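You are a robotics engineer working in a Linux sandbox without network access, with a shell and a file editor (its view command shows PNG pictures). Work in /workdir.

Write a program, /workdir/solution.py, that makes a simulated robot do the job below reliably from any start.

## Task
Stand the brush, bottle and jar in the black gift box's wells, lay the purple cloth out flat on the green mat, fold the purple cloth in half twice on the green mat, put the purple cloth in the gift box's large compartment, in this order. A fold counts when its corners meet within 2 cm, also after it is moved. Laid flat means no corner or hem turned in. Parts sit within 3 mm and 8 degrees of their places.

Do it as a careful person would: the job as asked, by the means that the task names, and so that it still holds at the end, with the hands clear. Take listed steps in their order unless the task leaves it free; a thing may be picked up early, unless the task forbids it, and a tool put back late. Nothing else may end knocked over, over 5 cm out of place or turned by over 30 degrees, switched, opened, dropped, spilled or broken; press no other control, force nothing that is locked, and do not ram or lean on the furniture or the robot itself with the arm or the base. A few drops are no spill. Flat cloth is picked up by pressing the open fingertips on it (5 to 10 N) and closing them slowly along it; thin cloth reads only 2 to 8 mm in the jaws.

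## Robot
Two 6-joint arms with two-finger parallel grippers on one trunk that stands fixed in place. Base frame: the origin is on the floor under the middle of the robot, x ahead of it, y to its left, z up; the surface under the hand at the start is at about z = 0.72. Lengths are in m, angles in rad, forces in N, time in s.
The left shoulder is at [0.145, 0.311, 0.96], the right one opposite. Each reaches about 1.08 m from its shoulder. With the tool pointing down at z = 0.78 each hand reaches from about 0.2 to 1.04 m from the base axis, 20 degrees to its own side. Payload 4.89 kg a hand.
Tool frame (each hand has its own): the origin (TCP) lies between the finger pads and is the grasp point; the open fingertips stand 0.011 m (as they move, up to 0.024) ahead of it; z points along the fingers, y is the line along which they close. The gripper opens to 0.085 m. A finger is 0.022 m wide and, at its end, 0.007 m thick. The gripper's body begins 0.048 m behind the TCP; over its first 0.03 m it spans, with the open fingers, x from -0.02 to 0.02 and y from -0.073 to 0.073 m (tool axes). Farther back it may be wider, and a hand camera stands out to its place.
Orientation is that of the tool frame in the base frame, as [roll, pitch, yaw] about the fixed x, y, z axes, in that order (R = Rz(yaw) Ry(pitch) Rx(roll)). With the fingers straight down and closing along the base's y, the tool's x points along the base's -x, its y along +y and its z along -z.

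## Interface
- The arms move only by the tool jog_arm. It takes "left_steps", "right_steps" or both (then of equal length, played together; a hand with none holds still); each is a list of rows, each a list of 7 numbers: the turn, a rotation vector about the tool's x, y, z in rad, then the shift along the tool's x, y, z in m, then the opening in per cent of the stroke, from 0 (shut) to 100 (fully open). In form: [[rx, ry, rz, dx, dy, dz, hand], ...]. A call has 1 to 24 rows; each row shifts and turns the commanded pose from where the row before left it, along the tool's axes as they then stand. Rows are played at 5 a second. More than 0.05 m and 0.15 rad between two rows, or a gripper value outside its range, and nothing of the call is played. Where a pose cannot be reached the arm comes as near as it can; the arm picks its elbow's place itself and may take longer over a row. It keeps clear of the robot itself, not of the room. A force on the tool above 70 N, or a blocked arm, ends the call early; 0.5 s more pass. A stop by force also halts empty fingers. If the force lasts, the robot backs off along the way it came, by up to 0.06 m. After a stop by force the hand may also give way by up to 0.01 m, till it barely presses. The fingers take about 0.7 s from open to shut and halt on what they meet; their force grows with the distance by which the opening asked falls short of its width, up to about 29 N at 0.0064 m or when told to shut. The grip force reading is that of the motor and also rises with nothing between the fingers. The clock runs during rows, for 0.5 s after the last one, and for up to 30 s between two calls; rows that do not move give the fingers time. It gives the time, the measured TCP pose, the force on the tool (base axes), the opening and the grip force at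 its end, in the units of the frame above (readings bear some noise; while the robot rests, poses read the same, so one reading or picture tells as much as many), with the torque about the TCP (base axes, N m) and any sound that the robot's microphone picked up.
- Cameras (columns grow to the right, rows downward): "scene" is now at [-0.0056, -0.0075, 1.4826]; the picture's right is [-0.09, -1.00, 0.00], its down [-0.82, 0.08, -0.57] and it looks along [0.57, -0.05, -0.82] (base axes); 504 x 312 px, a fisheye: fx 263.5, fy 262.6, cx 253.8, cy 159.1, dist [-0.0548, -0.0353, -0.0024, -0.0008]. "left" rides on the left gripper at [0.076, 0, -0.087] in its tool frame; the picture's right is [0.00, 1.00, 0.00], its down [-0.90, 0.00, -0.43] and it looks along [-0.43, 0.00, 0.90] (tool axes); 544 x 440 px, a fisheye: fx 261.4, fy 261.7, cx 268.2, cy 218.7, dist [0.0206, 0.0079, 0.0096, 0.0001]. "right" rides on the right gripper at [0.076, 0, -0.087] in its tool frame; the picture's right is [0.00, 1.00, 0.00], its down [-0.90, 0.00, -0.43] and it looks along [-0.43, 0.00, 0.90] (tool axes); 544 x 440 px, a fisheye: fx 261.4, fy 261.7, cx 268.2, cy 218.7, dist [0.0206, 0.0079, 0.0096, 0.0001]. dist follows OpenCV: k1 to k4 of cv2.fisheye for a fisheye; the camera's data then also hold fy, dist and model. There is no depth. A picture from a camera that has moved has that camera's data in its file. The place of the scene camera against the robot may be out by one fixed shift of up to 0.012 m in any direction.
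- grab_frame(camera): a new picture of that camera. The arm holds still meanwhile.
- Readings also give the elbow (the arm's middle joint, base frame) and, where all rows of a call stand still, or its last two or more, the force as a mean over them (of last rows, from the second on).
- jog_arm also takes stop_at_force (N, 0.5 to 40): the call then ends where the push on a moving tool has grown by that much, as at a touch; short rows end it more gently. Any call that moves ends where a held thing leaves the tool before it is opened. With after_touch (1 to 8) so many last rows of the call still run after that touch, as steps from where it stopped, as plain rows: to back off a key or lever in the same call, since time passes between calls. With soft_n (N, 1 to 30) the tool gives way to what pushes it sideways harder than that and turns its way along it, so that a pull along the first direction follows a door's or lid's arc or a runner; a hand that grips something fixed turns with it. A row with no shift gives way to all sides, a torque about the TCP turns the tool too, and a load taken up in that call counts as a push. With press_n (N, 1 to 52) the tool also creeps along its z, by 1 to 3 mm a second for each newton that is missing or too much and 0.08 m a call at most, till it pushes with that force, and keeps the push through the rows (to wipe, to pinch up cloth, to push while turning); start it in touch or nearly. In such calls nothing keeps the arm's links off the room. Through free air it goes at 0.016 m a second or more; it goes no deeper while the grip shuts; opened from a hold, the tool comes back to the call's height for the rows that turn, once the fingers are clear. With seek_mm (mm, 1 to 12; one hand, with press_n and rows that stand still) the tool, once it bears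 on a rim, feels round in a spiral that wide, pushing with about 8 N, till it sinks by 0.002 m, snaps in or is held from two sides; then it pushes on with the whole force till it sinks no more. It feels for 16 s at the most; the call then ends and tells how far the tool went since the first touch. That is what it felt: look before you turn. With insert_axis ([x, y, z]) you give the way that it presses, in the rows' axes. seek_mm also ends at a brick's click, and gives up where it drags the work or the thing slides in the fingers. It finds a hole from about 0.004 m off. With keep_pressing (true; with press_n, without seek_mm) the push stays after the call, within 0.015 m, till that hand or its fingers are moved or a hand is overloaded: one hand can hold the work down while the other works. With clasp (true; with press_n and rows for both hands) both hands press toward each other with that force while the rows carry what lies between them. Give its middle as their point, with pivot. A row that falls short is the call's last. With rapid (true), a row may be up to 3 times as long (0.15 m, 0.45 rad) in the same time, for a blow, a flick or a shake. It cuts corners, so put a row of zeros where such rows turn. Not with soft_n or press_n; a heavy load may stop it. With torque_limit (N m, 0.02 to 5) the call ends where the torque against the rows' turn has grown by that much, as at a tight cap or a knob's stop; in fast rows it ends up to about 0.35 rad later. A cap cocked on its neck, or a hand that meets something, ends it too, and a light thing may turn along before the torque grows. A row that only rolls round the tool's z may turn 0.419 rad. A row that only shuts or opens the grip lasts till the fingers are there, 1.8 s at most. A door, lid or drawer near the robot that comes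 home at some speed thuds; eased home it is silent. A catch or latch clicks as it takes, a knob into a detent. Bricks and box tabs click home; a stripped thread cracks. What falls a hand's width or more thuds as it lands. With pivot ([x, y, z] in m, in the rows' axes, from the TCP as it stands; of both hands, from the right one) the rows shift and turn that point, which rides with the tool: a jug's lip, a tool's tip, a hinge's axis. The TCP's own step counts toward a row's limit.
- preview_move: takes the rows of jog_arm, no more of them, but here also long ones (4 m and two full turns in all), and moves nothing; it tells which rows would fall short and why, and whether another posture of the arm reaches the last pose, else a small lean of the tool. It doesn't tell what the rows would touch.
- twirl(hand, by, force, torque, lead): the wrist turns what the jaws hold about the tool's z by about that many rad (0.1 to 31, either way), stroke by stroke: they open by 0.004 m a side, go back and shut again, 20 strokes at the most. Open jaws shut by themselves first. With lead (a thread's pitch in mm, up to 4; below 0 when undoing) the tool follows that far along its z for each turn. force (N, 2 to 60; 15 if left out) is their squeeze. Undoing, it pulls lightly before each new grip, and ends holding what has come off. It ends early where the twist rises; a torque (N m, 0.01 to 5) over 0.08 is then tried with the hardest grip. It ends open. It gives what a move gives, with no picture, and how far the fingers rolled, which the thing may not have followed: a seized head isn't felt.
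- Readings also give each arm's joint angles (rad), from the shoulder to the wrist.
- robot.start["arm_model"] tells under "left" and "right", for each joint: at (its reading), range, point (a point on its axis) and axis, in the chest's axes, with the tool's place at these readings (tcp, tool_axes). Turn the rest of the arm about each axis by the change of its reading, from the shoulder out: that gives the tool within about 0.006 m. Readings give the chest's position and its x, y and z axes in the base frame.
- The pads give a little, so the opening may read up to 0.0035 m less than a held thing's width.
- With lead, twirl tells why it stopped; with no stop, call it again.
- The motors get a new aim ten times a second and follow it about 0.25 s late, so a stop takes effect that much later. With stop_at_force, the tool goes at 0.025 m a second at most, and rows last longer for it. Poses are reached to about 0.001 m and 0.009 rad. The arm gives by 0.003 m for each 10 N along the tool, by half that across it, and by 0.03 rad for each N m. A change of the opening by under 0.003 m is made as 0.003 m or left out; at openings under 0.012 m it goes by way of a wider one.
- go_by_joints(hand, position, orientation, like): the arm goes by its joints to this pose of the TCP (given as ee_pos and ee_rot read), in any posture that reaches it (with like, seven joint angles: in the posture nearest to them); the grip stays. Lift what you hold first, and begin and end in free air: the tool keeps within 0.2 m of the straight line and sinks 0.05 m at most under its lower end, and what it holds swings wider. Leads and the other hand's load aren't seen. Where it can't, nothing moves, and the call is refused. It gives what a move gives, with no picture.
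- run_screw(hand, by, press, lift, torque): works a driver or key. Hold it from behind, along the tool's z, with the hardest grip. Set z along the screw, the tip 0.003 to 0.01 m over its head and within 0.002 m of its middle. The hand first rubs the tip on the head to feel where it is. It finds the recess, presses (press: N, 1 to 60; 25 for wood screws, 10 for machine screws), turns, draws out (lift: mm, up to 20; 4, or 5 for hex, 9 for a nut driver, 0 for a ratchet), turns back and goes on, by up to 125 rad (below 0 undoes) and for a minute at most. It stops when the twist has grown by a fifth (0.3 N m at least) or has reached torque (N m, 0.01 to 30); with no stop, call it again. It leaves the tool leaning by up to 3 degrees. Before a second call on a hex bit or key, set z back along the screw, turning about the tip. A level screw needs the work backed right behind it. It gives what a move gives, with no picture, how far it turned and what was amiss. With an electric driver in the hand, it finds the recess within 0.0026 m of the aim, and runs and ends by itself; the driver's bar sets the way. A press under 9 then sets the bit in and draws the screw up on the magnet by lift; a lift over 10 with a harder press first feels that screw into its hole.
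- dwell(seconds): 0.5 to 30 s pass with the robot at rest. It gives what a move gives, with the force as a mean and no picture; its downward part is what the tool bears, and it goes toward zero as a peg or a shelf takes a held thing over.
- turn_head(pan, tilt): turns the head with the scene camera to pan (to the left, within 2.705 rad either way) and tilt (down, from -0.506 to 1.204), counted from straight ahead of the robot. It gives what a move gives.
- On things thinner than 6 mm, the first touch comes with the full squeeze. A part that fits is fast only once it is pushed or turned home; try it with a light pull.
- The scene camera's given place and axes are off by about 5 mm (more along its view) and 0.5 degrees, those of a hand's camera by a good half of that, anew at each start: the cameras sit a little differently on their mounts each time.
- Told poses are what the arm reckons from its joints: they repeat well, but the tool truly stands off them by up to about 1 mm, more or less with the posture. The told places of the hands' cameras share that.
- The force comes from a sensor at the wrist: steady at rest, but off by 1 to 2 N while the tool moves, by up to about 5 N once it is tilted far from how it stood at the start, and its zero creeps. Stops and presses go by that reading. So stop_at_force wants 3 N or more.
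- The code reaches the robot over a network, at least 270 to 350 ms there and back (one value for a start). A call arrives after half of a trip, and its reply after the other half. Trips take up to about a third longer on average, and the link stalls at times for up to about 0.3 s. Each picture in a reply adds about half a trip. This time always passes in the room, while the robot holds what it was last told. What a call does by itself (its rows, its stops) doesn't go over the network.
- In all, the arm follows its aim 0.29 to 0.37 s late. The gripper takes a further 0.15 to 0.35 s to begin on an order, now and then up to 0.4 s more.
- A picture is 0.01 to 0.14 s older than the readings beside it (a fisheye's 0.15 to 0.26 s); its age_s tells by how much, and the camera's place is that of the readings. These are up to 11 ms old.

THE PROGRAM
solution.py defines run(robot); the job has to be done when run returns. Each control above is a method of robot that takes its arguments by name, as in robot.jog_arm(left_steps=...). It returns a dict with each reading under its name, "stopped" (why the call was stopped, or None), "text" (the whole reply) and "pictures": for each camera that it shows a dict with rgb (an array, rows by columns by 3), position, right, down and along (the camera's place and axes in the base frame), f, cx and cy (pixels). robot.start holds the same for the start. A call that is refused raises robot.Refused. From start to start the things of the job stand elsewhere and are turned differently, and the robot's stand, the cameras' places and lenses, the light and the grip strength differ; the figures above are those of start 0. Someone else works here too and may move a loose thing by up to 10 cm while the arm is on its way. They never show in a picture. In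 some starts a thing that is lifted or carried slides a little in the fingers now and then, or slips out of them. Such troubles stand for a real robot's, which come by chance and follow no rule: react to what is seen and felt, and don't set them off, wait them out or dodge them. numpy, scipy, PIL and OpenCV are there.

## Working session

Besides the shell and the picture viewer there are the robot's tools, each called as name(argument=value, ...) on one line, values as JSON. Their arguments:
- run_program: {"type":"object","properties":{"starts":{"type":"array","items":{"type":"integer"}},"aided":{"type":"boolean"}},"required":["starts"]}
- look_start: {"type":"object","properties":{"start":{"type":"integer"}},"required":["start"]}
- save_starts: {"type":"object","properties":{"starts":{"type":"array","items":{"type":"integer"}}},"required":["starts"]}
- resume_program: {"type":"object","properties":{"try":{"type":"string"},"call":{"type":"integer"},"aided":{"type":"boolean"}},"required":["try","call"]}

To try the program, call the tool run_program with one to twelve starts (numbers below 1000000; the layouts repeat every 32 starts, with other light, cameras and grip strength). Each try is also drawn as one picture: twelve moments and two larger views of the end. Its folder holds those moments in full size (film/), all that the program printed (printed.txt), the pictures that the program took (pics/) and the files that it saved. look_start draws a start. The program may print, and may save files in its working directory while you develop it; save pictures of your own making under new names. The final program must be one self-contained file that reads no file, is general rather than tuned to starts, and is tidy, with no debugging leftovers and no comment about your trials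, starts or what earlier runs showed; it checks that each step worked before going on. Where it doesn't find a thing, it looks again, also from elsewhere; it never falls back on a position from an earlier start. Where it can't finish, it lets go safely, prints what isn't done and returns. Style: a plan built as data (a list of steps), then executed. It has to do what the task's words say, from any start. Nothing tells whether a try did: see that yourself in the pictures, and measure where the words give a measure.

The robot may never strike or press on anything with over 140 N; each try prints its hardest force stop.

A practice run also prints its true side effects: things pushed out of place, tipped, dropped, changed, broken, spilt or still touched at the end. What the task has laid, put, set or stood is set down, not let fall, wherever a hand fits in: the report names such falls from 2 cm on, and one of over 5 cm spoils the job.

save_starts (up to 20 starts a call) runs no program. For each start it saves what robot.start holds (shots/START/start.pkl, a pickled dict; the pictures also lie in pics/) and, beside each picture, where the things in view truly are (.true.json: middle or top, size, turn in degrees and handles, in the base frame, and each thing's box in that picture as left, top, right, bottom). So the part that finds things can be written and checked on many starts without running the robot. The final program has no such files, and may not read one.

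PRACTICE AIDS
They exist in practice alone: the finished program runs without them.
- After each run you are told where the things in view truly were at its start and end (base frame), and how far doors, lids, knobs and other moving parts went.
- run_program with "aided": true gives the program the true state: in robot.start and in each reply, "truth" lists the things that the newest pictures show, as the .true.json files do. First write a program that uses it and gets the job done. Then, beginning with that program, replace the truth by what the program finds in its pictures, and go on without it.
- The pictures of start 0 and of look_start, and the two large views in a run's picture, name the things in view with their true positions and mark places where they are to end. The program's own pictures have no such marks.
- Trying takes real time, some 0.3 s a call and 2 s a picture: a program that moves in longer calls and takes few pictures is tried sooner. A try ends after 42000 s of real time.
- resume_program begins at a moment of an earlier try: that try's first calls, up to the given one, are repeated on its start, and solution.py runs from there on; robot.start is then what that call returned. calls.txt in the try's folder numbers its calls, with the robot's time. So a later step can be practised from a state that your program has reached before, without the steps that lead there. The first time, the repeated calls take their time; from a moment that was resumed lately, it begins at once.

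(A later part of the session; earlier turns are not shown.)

```bash
cd /workdir; cat dev/pinch.py
```

```text
# ---------------------------------------------------------------- hands on the cloth

# The fingers are set down round `place`, `opening` apart along `inward`, and meet `shift` further that way.
# They may be turned off that line by up to `swing`, and are tipped to point inward by `tip`.
Pinch = namedtuple("Pinch", "place inward opening shift swing tip", defaults=[0.0, 0.0, 0.0])

# The fingers bear on the cloth with `press` while they close by `gather`; then they rise by `ease`, and shut.
Nip = namedtuple("Nip", "press gather ease", defaults=[STROKE, 0.0])


def pinch_at(edge, inward, margin, opening, swing=0.7):
    """A pinch whose outer finger starts `margin` inside the cloth's edge, while the inner one stands still."""
    return Pinch(edge + (margin + opening / 2) * inward, inward, opening, opening / 2, swing)


def tipped(turn, lead, tip):
    """A hand's yaw and lean with its fingers tipped to point back from the way `lead`, which lowers the finger ahead."""
    axes = turned(at_height(leftward(lead), 0) * tip) @ frame_of(pose((0, 0), 0, turn[0], turn[1:])).axes
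    q = pose_of(Frame((0, 0, 0), axes))
    return np.append(turn[0] + wrap(q[3] - turn[0]), q[4:])


def trailing(hang, run):
    """A path of (way still to go, height) that sweeps the hem of hanging cloth along for `run`, and lays it out."""
    return [(hang + run + 0.02, hang + 0.028), (hang + run, hang + 0.004), (0.8 * hang + 0.15 * run, 0.8 * hang), (0.45 * hang, 0.42 * hang)]


class Pincher:
    """Looks at the cloth, pinches it up, carries it and lets it go."""

    def __init__(self, room):
        self.room, self.arms = room, room.arms
        self.seen_at = None

    def holds(self, hand):
        return self.arms.grip[hand] == 0 and self.arms.opening(hand) > 0.0012

    def holding(self):
        return [hand for hand in HANDS if self.holds(hand)]

    def fingertips(self, hand):
        return self.arms.frame(hand)(UP * fingertip(self.arms.opening(hand)))

    def watch(self, hand, xy, height=0.33, turns=(0.0,), z=TABLE + 0.002):
        """The cloth's outline as one hand's camera shows it from above xy, or None."""
        room, arms, views = self.room, self.arms, []
        for turn in sorted(turns, reverse=bool(arms.pose(hand)[3] > arms.azimuth(hand, xy))):
            yaw = arms.azimuth(hand, xy) + turn
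            over = pose(xy + heading(yaw) * (0.066 - 0.12 * height), TABLE + height, yaw)
            room.bring({hand: over}, STROKE, staying=self.holding())
            views.append(arms.look(hand))
        return cloth_outline(views, xy, z=z)

    def find(self, height=0.33, **how):
        """The whole outline of the cloth, which lies free; looked for ever further afield."""
        room, xy = self.room, self.seen_at
        elsewhere = [room.spot(room.middle + out, along) for along in (-0.3, 0.05, 0.4) for out in (0.1, -0.12)]
        if xy is None:
            outline = cloth_outline(room.head_views(), room.mat, 0.8, 0.004)
            xy = elsewhere.pop(0) if outline is None else outline.centre
        for _ in range(10):
            outline = self.watch(room.handiest(xy), xy, height, **how)
            if outline is not None and not outline.cut_off:
                self.seen_at = outline.centre
                return outline
            if outline is not None:
                xy, height = outline.centre, min(height + 0.05, 0.45)
            elif elsewhere:
                xy, height = elsewhere.pop(0), 0.38
        self.seen_at = None
        raise Trouble("the purple cloth is not in sight")

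    def corner_heights(self, outline):
        """How high the corners of the open cloth stand, told by how far they shift between views from either side."""
        room, hand, reaches = self.room, self.room.handiest(outline.middle), []
        for side in (1, -1):
            room.bring({hand: pose(outline.middle + 0.032 * room.out + side * 0.14 * room.left, TABLE + 0.28, bearing(room.out))}, STROKE)
            seen = cloth_outline([self.arms.look(hand)], outline.middle) or outline
            reaches.append((seen.points @ outline.outward.T).max(0))
        heights = 0.002 + 1.85 * (reaches[1] - reaches[0]) * np.sign(outline.outward @ room.left)
        DBG.heights(outline, heights)  # dbg
        return heights

    def tips_at(self, xy, height, turn, opening):
        """The pose with this yaw and lean that has the fingertips over xy, the lowest of them `height` above the table."""
        axes = frame_of(pose(xy, 0, turn[0], turn[1:])).axes
        rise = np.abs(axes[2, :2]) @ (0.011, opening / 2 + 0.007)
        return np.append(at_height(xy, TABLE + height + rise) - axes[:, 2] * fingertip(opening), turn)

    def leaning(self, hand, xy, height, turn=(0.0, 0.0, 0.0), opening=0.0, line=None):
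        """The same, leaning further where the arm needs it: along `line` if a little will do, else outward."""
        outward, steps = unit(xy - self.arms.shoulder[hand][:2]), np.arange(0, 0.9 + 2 * min(height, 0.15), 0.02)[:, None]
        leans = steps * outward if line is None else np.vstack([steps[:40] * line * np.sign(line @ outward), steps * outward])
        for lean in leans:
            q = self.tips_at(xy, height, turn + np.append(0, lean), opening)
            if self.arms.stretch(hand, q) <= 0:
                break
        return q

    def reaching(self, hand, xy, height, turn, opening=0.0, line=None):
        """The same, and higher where the gripper would meet something."""
        obstacles = self.room.obstacles()
        for extra in np.arange(0, 0.1, 0.004):
            q = self.leaning(hand, xy, height + extra, turn, opening, line)
            if self.arms.clear_of(hand, q, opening, obstacles) > -0.003:
                break
        return q

    def awkward(self, poses, across=np.eye(2)):
        """How ill it suits the arms to have the hands at these poses; only their lean `across` counts."""
        arms, obstacles = self.arms, self.room.obstacles()
        reached = {hand: arms.within_reach(hand, q) for hand, q in poses.items()}
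        cost = 20 * max(0.045 - arms.apart(reached), 0) if len(poses) > 1 else 0.0
        for hand, q in reached.items():
            tool = frame_of(q)
            free = arms.clear_of(hand, shifted(q, z=0.02 * abs(tool.axes[2, 1])), 0.04, obstacles)
            nearest = min(q[0], tool(-UP * arms.WRIST_BACK)[0] + 0.03)
            cost += 2 * length(q[4:] @ across) ** 2 + 40 * length(q[:2] - poses[hand][:2]) + 5 * max(arms.twist(hand, poses[hand]) - 2.6, 0) \
                + 8 * max(arms.cramp(hand, q) + 0.02, 0) + 8 * max(0.3 - nearest, 0) + 80 * max(0.01 - free, 0)
        return cost

    def pinch_poses(self, hand, pinch, turn, least):
        """The ways to set both fingertips down for a pinch that is to be turned later, each with its cost."""
        arms, obstacles, xy = self.arms, self.room.obstacles(), pinch.place
        swings = [swing for swing in (0.0, -0.2, 0.2, -0.4, 0.4, -0.7, 0.7) if abs(swing) <= pinch.swing]
        for swing, side in itertools.product(swings, (-1, 1)):
            yaw = arms.unwound(hand, pose(xy, TABLE, bearing(pinch.inward) + swing + side * np.pi / 2))[3]
            way = heading(yaw) * np.sign(heading(yaw) @ (xy - arms.shoulder[hand][:2]))
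            way *= -1 if arms.cramp(hand, pose(xy, TABLE + 0.02)) > 0 else 1
            for lean in way * (way @ least + np.arange(0, 0.9, 0.04)[:, None]):
                q = self.tips_at(xy, self.room.floor(xy), tipped(np.append(yaw, lean), -pinch.inward, pinch.tip), pinch.opening)
                if arms.stretch(hand, shifted(q, z=0.015)) <= -0.004 and arms.cramp(hand, q) <= 0:
                    free = arms.clear_of(hand, q, pinch.opening, obstacles)
                    twist = max(arms.twist(hand, q), arms.twist(hand, shifted(q, yaw=turn)))
                    if free > 0.004 and twist < arms.ROLL - 0.1:
                        yield 2 * abs(swing) + length(lean) + 0.15 * twist + 50 * max(0.01 - free, 0), q
                    break

    def gap_after(self, pinches, poses):
        """The room between the arms once these pinches are made, and lifted a little."""
        arms, holders = self.arms, {hand: self.arms.pose(hand) for hand in self.holding()}
        if len({**holders, **poses}) < 2:
            return np.inf
        return min(arms.apart({**holders, **{hand: arms.within_reach(hand, shifted(q, pinches[hand].shift * pinches[hand].inward, z))
                                             for hand, q in poses.items()}}) for z in (0.0, 0.12))

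    def best_poses(self, pinches, turn=0.0):
        """How awkward the pinches are at the least, and the poses for them; None if they cannot be made.

        Hands that come close lean their wrists apart.
        """
        middle, best = np.mean([pinch.place for pinch in pinches.values()], 0), (np.inf, None)
        for lean in (0.0, 0.15, 0.3)[:2 * len(pinches) - 1]:
            choices = itertools.product(*(self.pinch_poses(hand, pinch, turn, lean * unit(middle - pinch.place)) for hand, pinch in pinches.items()))
            for cost, poses in sorted(((sum(costs), dict(zip(pinches, poses))) for costs, poses in (zip(*each) for each in choices)),
                                      key=lambda each: each[0])[:40]:
                if cost < best[0]:
                    gap = self.gap_after(pinches, poses)
                    cost += 20 * max(0.03 - gap, 0)
                    if gap > -0.005 and cost < best[0]:
                        best = (cost, poses)
            if best[0] < 0.9 and self.gap_after(pinches, best[1]) > 0.03:
                break
        return best

    def easiest(self, pinches):
        """The pinches shared out among the hands in the least awkward way."""
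        shares = [dict(zip(hands, pinches)) for hands in (HANDS, HANDS[::-1])]
        return min(shares, key=lambda share: self.best_poses(share)[0])

    def still_there(self, hand, outline, xy):
        """Whether the hand's camera shows the cloth round xy where the outline has it."""
        view, chart = self.arms.look(hand), Chart(xy, 0.07, 0.005, TABLE + 0.003)
        depth = outline.depth(chart.points[..., :2].reshape(-1, 2)).reshape(chart.size, -1)
        telling = view.shows(chart.points) & (np.abs(depth) > 0.007)
        wrong = ((view.sample(purpleness(view), chart.points) > 0) != (depth > 0))[telling]
        wrong.sum() > 3 and DBG.log("     still there", wrong.sum(), telling.sum())  # dbg
        return wrong.sum() <= 0.05 * telling.sum() + 3

    def approach(self, poses, openings, outline=None):
        """Bring the fingertips to just above their places; given an outline, see that the cloth has not been moved."""
        arms, obstacles = self.arms, self.room.obstacles()
        heights = {hand: next((z for z in (0.07, 0.1) if arms.clear_of(hand, shifted(q, z=z), STROKE, obstacles) > 0.008), 0.13) for hand, q in poses.items()}
        self.room.bring({hand: shifted(q, z=heights[hand]) for hand, q in poses.items()}, STROKE, staying=self.holding())
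        if outline and not all(self.still_there(hand, outline, q[:2]) for hand, q in poses.items()):
            raise Trouble("the purple cloth has been moved")
        arms.set_grips(openings, 1)
        arms.move({hand: [shifted(q, z=0.035), shifted(q, z=0.016)] for hand, q in poses.items()}, rest=2)

    def touch_down(self, hands, force=4):
        """Lower the hands till one of them bears."""
        self.arms.move({hand: [shifted(self.arms.pose(hand), z=-0.035)] for hand in hands}, step=0.008, stop_at_force=force)

    def stroking(self, hand, inward, gaps, shift):
        """Rows that set the fingers to these gaps along the table, and move the hand inward by `shift` of each change."""
        q, line = self.arms.pose(hand), self.arms.frame(hand).axes[:, 1]
        level = line[:2] * np.sign(line[:2] @ inward)
        return [(shifted(q, level * shift * (gaps[0] - gap), fingertip(gap) - fingertip(gaps[0]) - abs(line[2]) * (gaps[0] - gap) / 2), gap) for gap in gaps]

    def close_fingers(self, pinches, by, rise=0.0, **options):
        """Close the fingers along the cloth till they are nearer `by` so much than they were set down, or shut."""
        spans = {hand: (min(self.arms.opening(hand), pinch.opening), max(pinch.opening - by, 0.0)) for hand, pinch in pinches.items()}
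        count = max(int(np.ceil(np.ptp(span) / 0.0055)) for span in spans.values())
        shares = np.concatenate([np.zeros(2 if rise else 4), np.linspace(0, 1, count + 1), np.ones(3)])
        rows = {hand: self.stroking(hand, pinch.inward, np.interp(shares, (0, 1), spans[hand]), pinch.shift / pinch.opening)
                for hand, pinch in pinches.items()}
        return self.arms.play({hand: [(shifted(q, z=rise), gap) for q, gap in rows[hand]] for hand in rows}, **options)

    def nip(self, pinches, how):
        """Press the open fingertips on the cloth, close them along it and lift; returns the hands that missed."""
        arms = self.arms
        self.touch_down(pinches)
        if how.gather and self.close_fingers(pinches, how.gather, press_n=how.press):
            self.close_fingers(pinches, how.gather, press_n=how.press)
        DBG.log("     press", tuple(how), [(hand, arms.readings[hand + "_force"], arms.readings[hand + "_moment"], round(float(self.fingertips(hand)[2] - TABLE), 4), arms.opening(hand)) for hand in pinches])  # dbg
        if how.ease:
            self.close_fingers(pinches, STROKE, how.ease)
            DBG.log("     shut", [(hand, arms.readings[hand + "_force"], round(float(self.fingertips(hand)[2] - TABLE), 4), arms.opening(hand)) for hand in pinches])  # dbg
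        with contextlib.suppress(Slip):
            arms.move({hand: [shifted(arms.pose(hand), z=0.015)] for hand in pinches}, step=0.008, rest=1)
        DBG.log("     nip", [(hand, arms.pose(hand)[3:].round(2).tolist(), arms.opening(hand), arms.squeeze(hand)) for hand in pinches])  # dbg
        return [hand for hand in pinches if not self.holds(hand)]

    def pinch(self, pinches, outline=None, turn=0.0, how=Nip(7)):
        """Take hold of the cloth. With an outline, that is done exactly there; else a hand that misses has a wider try."""
        arms, poses = self.arms, self.best_poses(pinches, turn)[1]
        if poses is None:
            raise Trouble("there is no room to pinch the purple cloth")
        self.approach(poses, {hand: pinches[hand].opening for hand in poses}, outline)
        missed = self.nip(pinches, how)
        if missed and outline is None:
            wider = {hand: pinches[hand]._replace(opening=pinches[hand].opening + 0.012, shift=pinches[hand].shift * 1.25) for hand in missed}
            arms.set_grips({hand: wider[hand].opening for hand in missed})
            arms.move({hand: [shifted(poses[hand], pinch.shift / 4 * pinch.inward, 0.016)] for hand, pinch in wider.items()}, rest=1)
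            missed = self.nip(wider, Nip(how.press + 2))
        elif missed and how.gather:
            self.unpinch({hand: pinch.inward for hand, pinch in pinches.items()}, 0.055, 0.0)
        if missed:
            raise Trouble("the fingers missed the purple cloth")

    def carry(self, legs, **options):
        """Take the hands through legs of {hand: pose}, and see that they still hold the cloth."""
        self.arms.move({hand: [leg[hand] for leg in legs] for hand in legs[0]}, **options)
        if not all(self.holds(hand) for hand in legs[0]):
            raise Slip("the purple cloth slipped from the fingers")

    def legs(self, ends, turns, lead, path, **how):
        """The poses along a path of (way still to go, height, tip) to `ends`, with each hand's yaw and lean as in `turns`."""
        return [{hand: self.reaching(hand, end - lead * back, height, tipped(turns[hand], lead, sum(tip)), **how)
                 for hand, end in ends.items()} for back, height, *tip in path]

    def draw_out(self, legs):
        self.carry(legs[:1], rest=2)
        self.carry(legs[1:], step=0.025)

    def shake(self, hands):
        arms, swing = self.arms, 0.09 * self.room.out
        arms.play({hand: [(arms.within_reach(hand, shifted(arms.pose(hand), -swing * k)), 0.0) for k in (1, 0, 1, 0, 0)]
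                   for hand in hands}, rapid=True)

    def let_go(self, hands, opening=0.045, ahead=(0.0, 0.0), rise=0.0):
        arms = self.arms
        arms.play({hand: [(arms.within_reach(hand, shifted(arms.pose(hand), np.multiply(ahead, share), rise * share)), opening)
                          for share in (0.0, 0.0, 0.25, 0.5, 0.75, 1.0)] for hand in hands})
        arms.move({hand: [arms.pose(hand) - np.append(0.05 * arms.frame(hand).axes[:, 2], np.zeros(3))] for hand in hands}, step=0.02)

    def unpinch(self, inwards, opening, shift, rows=7, rest=1):
        """Press the fingertips down and open them, the hand moving outward by `shift` of that, which smooths a ridge."""
        arms = self.arms
        self.touch_down(inwards, 3)
        gaps = np.concatenate([[0.0], np.linspace(0.012, opening, rows), [opening] * rest])
        strokes = {hand: self.stroking(hand, inward, gaps, shift) for hand, inward in inwards.items()}
        arms.play({hand: [(stroke[0][0], arms.grip[hand])] * 2 + stroke[1:] for hand, stroke in strokes.items()}, press_n=4)
        DBG.log("     unpinch", [(hand, np.round(arms.readings[hand + "_force"], 1), round(self.fingertips(hand)[2] - TABLE, 4)) for hand in inwards])  # dbg
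        with contextlib.suppress(Slip):
            arms.move({hand: [shifted(arms.pose(hand), z=0.015)] for hand in inwards})
        arms.move({hand: [shifted(arms.pose(hand), z=0.035)] for hand in inwards})
```

```bash
cd /workdir; cat dev/fold.py dev/plan.py dev/e20.py
```

```text
# ---------------------------------------------------------------- folding and stowing the cloth

class Spoilt(Trouble):
    """The cloth is out of shape, and has to be laid out afresh."""


# A hand has the packet's spine, `hang` from its hems and `aside` of its middle; it is turned so, and tipped by `tip` besides.
Hold = namedtuple("Hold", "hand hang aside turn tip")

# The fingers lead the packet one way to `finish`, on a floor so far above the table; they are turned so, and end tipped by `tip`.
Laying = namedtuple("Laying", "cost lead finish floor turn tip")


class Folder:
    """Folds the flat cloth twice and puts it in the box.

    Lifted by a ridge on the line of the fold, the cloth hangs doubled, and is laid down so. The fingers are
    tipped back as they lay it, for the cloth keeps a sharp bend.
    """

    def __init__(self, hands):
        self.hands, self.room, self.arms = hands, hands.room, hands.arms
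        self.folds = []          # the sides of the cloth on which its folds lie
        self.hang = 0.132        # how far the cloth reaches from the fingers that hold its fold
        self.tip = 0.0           # how far the fingers were tipped as they laid the last fold
        self.outline = None

    def second_fold_cost(self, middle, line):
        """How awkward it is to pinch the cloth, folded once, at both ends of a line; allowing for it to lie a little further off."""
        pinches = [Pinch(middle + 0.012 * unit(middle) + side * 0.05 * line, leftward(line), 0.05) for side in (1, -1)]
        left, right = sorted(pinches, key=lambda pinch: -pinch.place @ leftward(unit(middle)))
        return np.clip(self.hands.best_poses(dict(left=left, right=right))[0] - 0.65, 0, 9)

    def stowing_cost(self, middle, spine, tip):
        """How awkward it is to take the cloth, folded twice, by its spine."""
        ways = self.hands.pinch_poses(self.room.box_hand, Pinch(middle + 0.07 * spine, -spine, 0.04, tip=tip), 0.0, np.zeros(2))
        return min((cost for cost, _ in ways), default=3.0)

    def warping(self, places, height, turns, lead, tip):
        """How ill the arms can hold a ridge over these places, turned and tipped so."""
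        turns = {hand: tipped(turn, lead, tip) for hand, turn in turns.items()}
        leg = {hand: self.hands.leaning(hand, xy, height, turns[hand], line=lead) for hand, xy in places.items()}
        leans = [q[4:] - turns[hand][1:] for hand, q in leg.items()]
        return sum(4 * abs(lean @ leftward(lead)) + 1.5 * max(lean @ lead, 0) for lean in leans) + self.hands.awkward(leg, leftward(lead))

    def best_laying(self, places, turns, width, run, most, sequel):
        """Where the hands are to end as they lay the held cloth down, the way to lead it, their tip, and its middle's place.

        `sequel` tells how well that suits the step that follows.
        """
        room, options, best = self.room, [], (np.inf,)
        between, obstacles = np.mean(list(places.values()), 0), room.obstacles()
        for side, *offset in itertools.product((1, -1), np.linspace(-0.132, 0.132, 12), np.linspace(-0.14, 0.14, 11)):
            lead, spot = side * leftward(unit(places["left"] - between)), room.spot(*offset)
            inside = room.within_mat(spot + [a * SIDE / 4 * lead + b * width / 2 * leftward(lead) for a in (1, -1) for b in (1, -1)])
            free = free_from(obstacles, spot - lead * run / 2, lead, (SIDE / 4 + 0.02 + run / 2, width / 2))
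            cost = 25 * max(0.03 - inside, 0) + 200 * max(0.012 - inside, 0) + 40 * max(0.03 - free, 0) + 0.5 * length(spot - room.HANDY * room.out)
            options += [(cost + 1.5 * (most - tip), lead, tip, spot) for tip in {most, most / 2, 0.0}]
        for cost, lead, tip, spot in sorted(options, key=lambda each: each[0]):
            ends = {hand: xy + spot + lead * (self.hang - SIDE / 4) - between for hand, xy in places.items()}
            for weight, back, height, share in ((0.8, 0.0, 0.003, 1), (0.7, self.hang + run + 0.02, self.hang + 0.03, 0), (0.4, -0.05, 0.03, 1)):
                if cost < best[0] - 0.05:
                    cost += weight * self.warping({hand: xy - back * lead for hand, xy in ends.items()}, height, turns, lead, share * tip)
            cost += sequel(spot, lead, tip) if cost < best[0] - 0.05 else 0.0
            if cost < best[0] - 0.05:
                best = (cost, ends, lead, tip, spot)
        DBG.log("     laying", round(best[0], 2), "lead", best[2], "tip", best[3], "at", best[4])  # dbg
        return best[1:]

    def hem_reaches(self, hand):
        """How far the cloth is seen to reach to either side of the ridge that the hands hold."""
        view, here = self.arms.look(hand), self.hands.fingertips(hand)[:2]
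        inward, steps = unit(self.hands.fingertips(OTHER[hand])[:2] - here), np.arange(0.09, 0.175, 0.001)
        lines = here + np.arange(0, 0.045, 0.005)[:, None, None] * inward
        reaches = []
        for side in (1, -1):
            points = at_height(lines + side * steps[:, None] * leftward(inward), TABLE + 0.004)
            shown = view.shows(points)[:, 25:60].all(1)
            if shown.any():
                reaches.append(steps[0] + 0.001 * np.median((view.sample(purpleness(view), points) > 0).sum(1)[shown]))
        return reaches

    def fold_pinches(self, first, second, insets, opening):
        """Pinches near both ends of a line across the cloth."""
        line = unit(second - first)
        return self.hands.easiest([Pinch(place, leftward(line), opening) for place in (first + insets[0] * line, second - insets[1] * line)])

    def take_fold(self, outline, pinches, how, thickness, slack):
        """Pinch up a ridge on the line of the fold; see that it is thick enough, and that as much cloth lies to either side of it."""
        hands = self.hands
        DBG.log("     take fold", pinches["left"].opening, tuple(how), round(hands.best_poses(pinches)[0], 2))  # dbg
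        hands.pinch(pinches, outline, how=how)
        reaches = np.array([reach for hand in HANDS for reach in self.hem_reaches(hand)] or [self.hang])
        DBG.rel("pinched", self.arms, HANDS, pinches["left"].inward, True); DBG.log("     reaches", (reaches * 1000).round())  # dbg
        if np.ptp(reaches) > slack or not 0.105 < reaches.mean() < 0.148 or min(map(self.arms.opening, HANDS)) < thickness:
            hands.unpinch({hand: pinch.inward for hand, pinch in pinches.items()}, 0.06, 0.0)
            raise Spoilt("the fingers did not catch all layers on the line of the fold")
        self.hang = reaches.mean() - 0.002

    def lay_doubled(self, width, run, low, most, sequel):
        """Lift the cloth by the ridge that the hands hold, and lay it on the mat with that fold ahead.

        Its hems are first drawn along for `run`, which takes the slack out of the lower layer.
        """
        arms, hands, hang = self.arms, self.hands, self.hang
        places, turns = {hand: hands.fingertips(hand)[:2] for hand in HANDS}, {hand: arms.pose(hand)[3:] for hand in HANDS}
        ends, lead, tip, hands.seen_at = self.best_laying(places, turns, width, run, most, sequel)
        low = max(0.002, low - 0.007 * np.sin(tip))
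        path = [(hang + run + 0.02, hang + 0.03), (hang + run, hang), (hang + 0.55 * run, hang - 0.009, 0.2 * tip),
                (hang + 0.05 * run, hang - 0.02, 0.5 * tip), (0.65 * hang, 0.55 * hang, 0.9 * tip), (0.043, 0.03, tip),
                (0.022, low + 0.002, tip), (0.0, low, tip)]
        lifted, legs = hands.legs(places, turns, lead, [(0.0, hang + 0.03)], line=lead), hands.legs(ends, turns, lead, path, line=lead)
        hands.carry(lifted + legs[:1], step=0.025, rest=3)
        DBG.rel("hanging", arms, HANDS, lead, True)  # dbg
        hands.carry(legs[1:], step=0.025)
        DBG.rel("carried", arms, HANDS, lead, True); DBG.log("       lean", [(arms.pose(hand)[4:] @ np.c_[lead, leftward(lead)]).round(2) for hand in HANDS], [hands.fingertips(hand).round(4) for hand in HANDS])  # dbg
        self.folds, self.tip = self.folds + [lead], tip

    def look_folded(self, z=TABLE):
        count = len(self.folds)
        self.outline = self.hands.find(0.32 - 0.06 * count, turns=(-1.2, 1.2), z=z + 0.0025 * count)
        DBG.state("folded%d" % count, self.room, self.outline, 0.23 - 0.05 * count); DBG.folded(count, self.folds[-1])  # dbg

    def sizes(self):
        """The folded cloth's size across its last fold and along it."""
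        return np.array([length(np.subtract(*self.outline.halving(way))) for way in (self.folds[-1], leftward(self.folds[-1]))])

    def look_at_half(self):
        """See that the halves of the cloth, folded once, lie on each other."""
        self.look_folded()
        across, along = self.sizes()
        if not (0.135 < across < 0.162 and 0.275 < along < 0.31):
            raise Spoilt("the first fold is askew")

    def untidiness(self):
        """How far the layers of the cloth, folded twice, are seen to be out of line."""
        return max(self.outline.gaps.max(), *np.abs(self.sizes() - 0.1445))

    def expect_tidy(self, within):
        DBG.log("     untidy", round(self.untidiness(), 4), within)  # dbg
        if self.untidiness() > within:
            raise Spoilt("the corners of the purple cloth do not meet")

    def fold_once(self, attempt):
        """Fold the cloth so that its less even corners come to lie underneath, where the next fold hems them in."""
        room, hands = self.room, self.hands
        self.folds, outline = [], hands.find()
        DBG.state("flat", room, outline, 0.18)  # dbg
        if outline.flaw() > (0.013 if attempt else 0.024) or room.within_mat(outline.points) < 0:
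            raise Spoilt("the purple cloth no longer lies flat on the mat")
        uneven = outline.gaps + 0.8 * hands.corner_heights(outline)

        def sequel(middle, lead, tip):
            return self.second_fold_cost(middle, lead) + 60 * (uneven[outline.outward @ lead < 0].max() - uneven.min())
        options = [self.fold_pinches(*outline.halving(way), (0.02, 0.02), 0.046) for way in (room.out, room.left)]
        self.take_fold(outline, options[hands.best_poses(options[0])[1] is None], Nip(7, 0.026, 0.0045 / (1 + attempt)), 0.0, 0.014)
        self.lay_doubled(SIDE, 0.09, 0.004, 0.68, sequel)
        hands.let_go(HANDS, 0.014, 0.04 * self.folds[0], 0.003)
        self.look_at_half()

    def fold_again(self, attempt):
        hands = self.hands
        if len(self.folds) != 1:
            raise Spoilt("the second fold was broken off")
        if attempt:
            self.look_at_half()
        opening, how, inset = 0.045, Nip(12, 0.022, 0.0084), 0.012
        V["cycle"] += 1; inset, opening, *how = V["fold2"][V["cycle"] % len(V["fold2"])]; how = Nip(*how); DBG.log("     inset", inset)  # dbg
        (hems, spine), ends = self.outline.halving(self.folds[0]), sorted(self.outline.corners, key=lambda corner: corner @ self.folds[0])[2:]
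        along = unit(ends[1] - ends[0])
        pinches = self.fold_pinches(hems + along * ((spine - hems) @ along), spine, (0.026, inset), opening)
        self.take_fold(self.outline, pinches, how, 0.0022, 0.03)
        self.lay_doubled(SIDE / 2, 0.125, 0.006, 0.6, self.stowing_cost)
        hands.let_go(HANDS, 0.02, 0.004 * self.folds[1])
        self.look_folded()
        self.expect_tidy(0.025)
        DBG.closeup("fold2", hands, self.outline.middle - 0.05 * sum(self.folds), 0.07)  # dbg

    def take_spine(self, hand, attempt):
        """Take the packet by its spine, the outer finger sliding under it; where that keeps failing, from above."""
        arms, hands = self.arms, self.hands
        if attempt:
            self.look_folded()
            self.expect_tidy(0.025)
        hems, edge = self.outline.halving(self.folds[1])
        spine = self.folds[1] = unit(edge - hems)
        inset, tip, how = (0.003, self.tip, Nip(0, 0.0, 0.002)) if attempt < 2 else (0.025, 0.11, Nip(5))
        place = hems + (np.clip(length(edge - hems), 0.144, 0.155) - inset) * spine
        hands.pinch({hand: Pinch(place, -spine, 0.04, 0.02, 0.0, tip)}, self.outline, how=how)
        DBG.rel("pinched3", arms, [hand], spine, True)  # dbg
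        if arms.opening(hand) < 0.0027:
            hands.carry([{hand: shifted(arms.pose(hand), z=-0.012)}])
            hands.let_go([hand], 0.02)
            raise Spoilt("the inner layer of the purple cloth does not reach its fold")
        offset, held = hands.fingertips(hand)[:2] - hems, tipped(arms.pose(hand)[3:], spine, -tip)
        return Hold(hand, offset @ spine, offset @ leftward(spine), held, tip)

    def laying(self, hold, middle, floor, lead, margin, most):
        """The least awkward way to lay the packet with its hems `margin` behind `middle`, and how awkward that is."""
        arms, hands, hand, obstacles, options = self.arms, self.hands, hold.hand, self.room.obstacles(), []
        turn = bearing(lead) - bearing(self.folds[1])
        finish = middle + (hold.hang - margin) * lead + hold.aside * leftward(lead)
        held = np.append(arms.unwound(hand, pose(finish, TABLE, hold.turn[0] + turn))[3], turned(UP * turn)[:2, :2] @ hold.turn[1:])
        first = hands.reaching(hand, finish - 0.18 * lead, 0.16, held, line=lead)
        for tip in np.linspace(0, most, 4):
            last = hands.leaning(hand, finish, floor + 0.005, tipped(held, lead, tip), line=lead)
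            free = min(arms.clear_of(hand, shifted(last, z=z), opening, obstacles) for opening, z in ((0.0, 0.0), (0.02, 0.002)))
            askew = [abs((q[4:] - held[1:]) @ leftward(lead)) for q in (first, last)]
            cost = length(first[4:]) + 2 * askew[0] + 3 * askew[1] + max(last[4:] @ lead, -most) + 0.01 * tip + 10 * margin \
                + 0.2 * abs(held[0] - hold.turn[0]) + 2 * max(arms.twist(hand, last) - 2.5, 0) + 200 * max(0.004 - free, 0)
            options.append(Laying(cost, lead, finish, floor, held, tip))
        return min(options, key=lambda laying: laying.cost)

    def lay_packet(self, hold, laying, path):
        """Let the packet hang, and lay it down along a path of (way still to go, height, share of the tip)."""
        arms, hands, hand, hang, lead = self.arms, self.hands, hold.hand, hold.hang, laying.lead
        DBG.log("     stowing", hand, np.round([laying.cost, laying.tip, hang], 3), lead)  # dbg
        lifted = hands.legs({hand: hands.fingertips(hand)[:2]}, {hand: hold.turn}, self.folds[1],
                            [(0.3 * hang, 0.7 * hang, 0.3 * hold.tip), (0.5 * hang, hang + 0.02), (0.5 * hang, path[0][1])])
        low = 0.007 * (1 - np.sin(laying.tip))
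        path = [(back, laying.floor + height, share * laying.tip) for back, height, share in path + [(0.018, low + 0.005, 1.0), (0.0, low, 1.0)]]
        legs = hands.legs({hand: laying.finish}, {hand: laying.turn}, lead, path, line=lead)
        self.folds = [turned(UP * (bearing(lead) - bearing(self.folds[1])))[:2, :2] @ fold for fold in self.folds]
        try:
            hands.carry(lifted + legs[:1], step=0.025, rest=2)
            DBG.rel("hanging3", arms, [hand], lead, True)  # dbg
            hands.draw_out(legs[1:])
        except Trouble as trouble:
            raise Spoilt(trouble) from None
        DBG.rel("carried3", arms, [hand], lead, True)  # dbg
        hands.seen_at, self.tip = laying.finish - 0.06 * lead, laying.tip
        hands.let_go([hand], max(arms.opening(hand) + 0.011, 0.014), 0.002 * lead, 0.002)
        self.look_folded(TABLE + laying.floor)

    def even_up(self, attempt):
        """Let the packet hang by its spine, which draws its layers level, and lay it on the mat again."""
        for _ in range(2):
            hold = self.take_spine(self.room.handiest(self.outline.middle), attempt)
            laying, hang = self.laying(hold, self.outline.middle, 0.0, self.folds[1], SIDE / 4, 0.6), hold.hang
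            self.lay_packet(hold, laying, [(hang + 0.145, hang + 0.04, 0.0), (hang + 0.145, hang + 0.025, 0.0), (hang + 0.125, hang, 0.0),
                                           (hang + 0.07, hang - 0.009, 0.2), (hang + 0.006, hang - 0.02, 0.5), (0.65 * hang, 0.55 * hang, 0.9),
                                           (0.043, 0.03, 1.0)])
            DBG.closeup("settled", self.hands, self.outline.middle - 0.05 * sum(self.folds), 0.07)  # dbg
            self.expect_tidy(0.025)
            if self.untidiness() < 0.009:
                break
        self.expect_tidy(0.0135)
        if not self.room.within_mat(self.outline.points) > 0:
            raise Spoilt("the folded cloth does not lie on the mat")

    def stow(self, attempt):
        room = self.room
        hand = min(HANDS, key=lambda hand: max(self.arms.stretch(hand, pose(xy, TABLE + 0.05)) for xy in (room.box.place, self.outline.middle)))
        room.find_box(hand)
        hold, home = self.take_spine(hand, attempt), room.box(COMPARTMENT)
        leads = [heading(bearing(room.box.axes[:, 0]) + quarter * np.pi / 2) for quarter in (-1, 0, 1)]
        laying = min((self.laying(hold, home[:2], home[2] - TABLE, lead, margin, 0.45) for lead in leads for margin in (0.069, 0.078)),
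                     key=lambda laying: laying.cost)
        hang = hold.hang
        self.lay_packet(hold, laying, [(hang + 0.056, hang + 0.11, 0.0), (hang + 0.056, hang + 0.025, 0.0), (hang + 0.011, hang, 0.3),
                                       (hang - 0.024, 0.75 * hang, 0.7), (0.048, 0.032, 1.0)])
        DBG.log("off lead/left", ((self.outline.middle - home[:2]) @ np.c_[laying.lead, leftward(laying.lead)] * 1000).round()); DBG.closeup("stowed", self.hands, self.outline.middle - 0.04 * sum(self.folds), 0.125)  # dbg
        self.expect_tidy(0.0135)
        if np.abs((room.box.inverse()(at_height(self.outline.points, home[2])) - COMPARTMENT)[:, :2]).max() > 0.1:
            raise Spoilt("the purple cloth does not lie wholly in the compartment")

# ---------------------------------------------------------------- the plan

# `action` is told how often it has just failed. `put_down` frees the hands after a failure.
# Where the step cannot be done or spoils the work, the plan is taken up again at the aim `afresh`.
Step = namedtuple("Step", "aim action tries put_down afresh", defaults=[None])

LAY_OUT = "lay the purple cloth out flat on the green mat"


def make_plan(room):
    fitter, hands = Fitter(room), Pincher(room)
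    spreader, folder = Spreader(hands), Folder(hands)
    DBG.folder = folder  # dbg
    return [
        Step("find the green mat and the gift box", room.survey, 4, fitter.put_down),
        Step("calibrate the hands' cameras", room.calibrate, 4, fitter.put_down),
        *(Step(f"stand the {part.name} in its well", functools.partial(fitter.stand, part), 10, fitter.put_down) for part in PARTS),
        Step(LAY_OUT, spreader.lay_flat, 3, spreader.put_down),
        Step("fold the purple cloth in half", folder.fold_once, 4, spreader.put_down, LAY_OUT),
        Step("fold the purple cloth in half again", folder.fold_again, 4, spreader.put_down, LAY_OUT),
        Step("even up the layers of the purple cloth", folder.even_up, 4, spreader.put_down, LAY_OUT),
        Step("put the purple cloth in the large compartment", folder.stow, 4, spreader.put_down, LAY_OUT),
        Step("see that the parts still stand in their wells", fitter.review, 4, fitter.put_down),
    ]


def carry_out(plan, room):
    """Take the steps in order, trying again or going back after a failure; returns the aims that were not reached."""
    aims, index, attempt = [step.aim for step in plan], 0, 0
    while index < len(plan):
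        step = plan[index]
        try:
            DBG.log("STEP", step.aim, attempt, "real", round(time.time() - DBG.t0))  # dbg
            step.action(attempt)
            index, attempt = index + 1, 0
        except Trouble as trouble:
            print(f"{step.aim}: {trouble}")
            DBG.log("TROUBLE", trouble)  # dbg
            with contextlib.suppress(Trouble):
                step.put_down()
            if isinstance(trouble, Stuck):
                room.park()
            attempt += 1
            worn_out = isinstance(trouble, Spoilt) or attempt == step.tries
            if worn_out and step.afresh and room.has_time():
                index, attempt = aims.index(step.afresh), 0
            elif worn_out and step.aim.startswith("stand"): index, attempt = index + 1, 0  # dbg
            elif worn_out:
                break
    return aims[index:]


def run(robot):
    room = Workplace(robot)
    DBG.arms = room.arms; DBG.note(robot.start)  # dbg
    undone = carry_out(make_plan(room), room)
    room.park()
    print("Not done: " + "; ".join(undone) if undone else "Done.")

ORDER = [128, 130, 133, 135, 138, 141, 144, 147, 149, 152, 153, 159]
K = ORDER.index(START) if START in ORDER else 0
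Workplace.PATIENCE = 1550


def variant(k):
    return {"cycle": k, "fold2": [(0.012, 0.045, 12, 0.022, 0.0084), (0.012, 0.046, 12, 0.024, 0.006), (0.02, 0.045, 12, 0.022, 0.0084)], "uncurl": [0.15, 0.45][k % 2]}


V = variant(K)


def run(robot):
    DBG.log(V)
    try:
        room = Workplace(robot)
        DBG.arms = room.arms; DBG.note(robot.start)
        DBG.log("undone", carry_out(make_plan(room), room))
        room.park()
    except (Trouble, SystemExit) as t:
        DBG.log('END', t)
    except Exception:
        DBG.log(traceback.format_exc()); print('crash')
    DBG.log('real', time.time() - DBG.t0)
```

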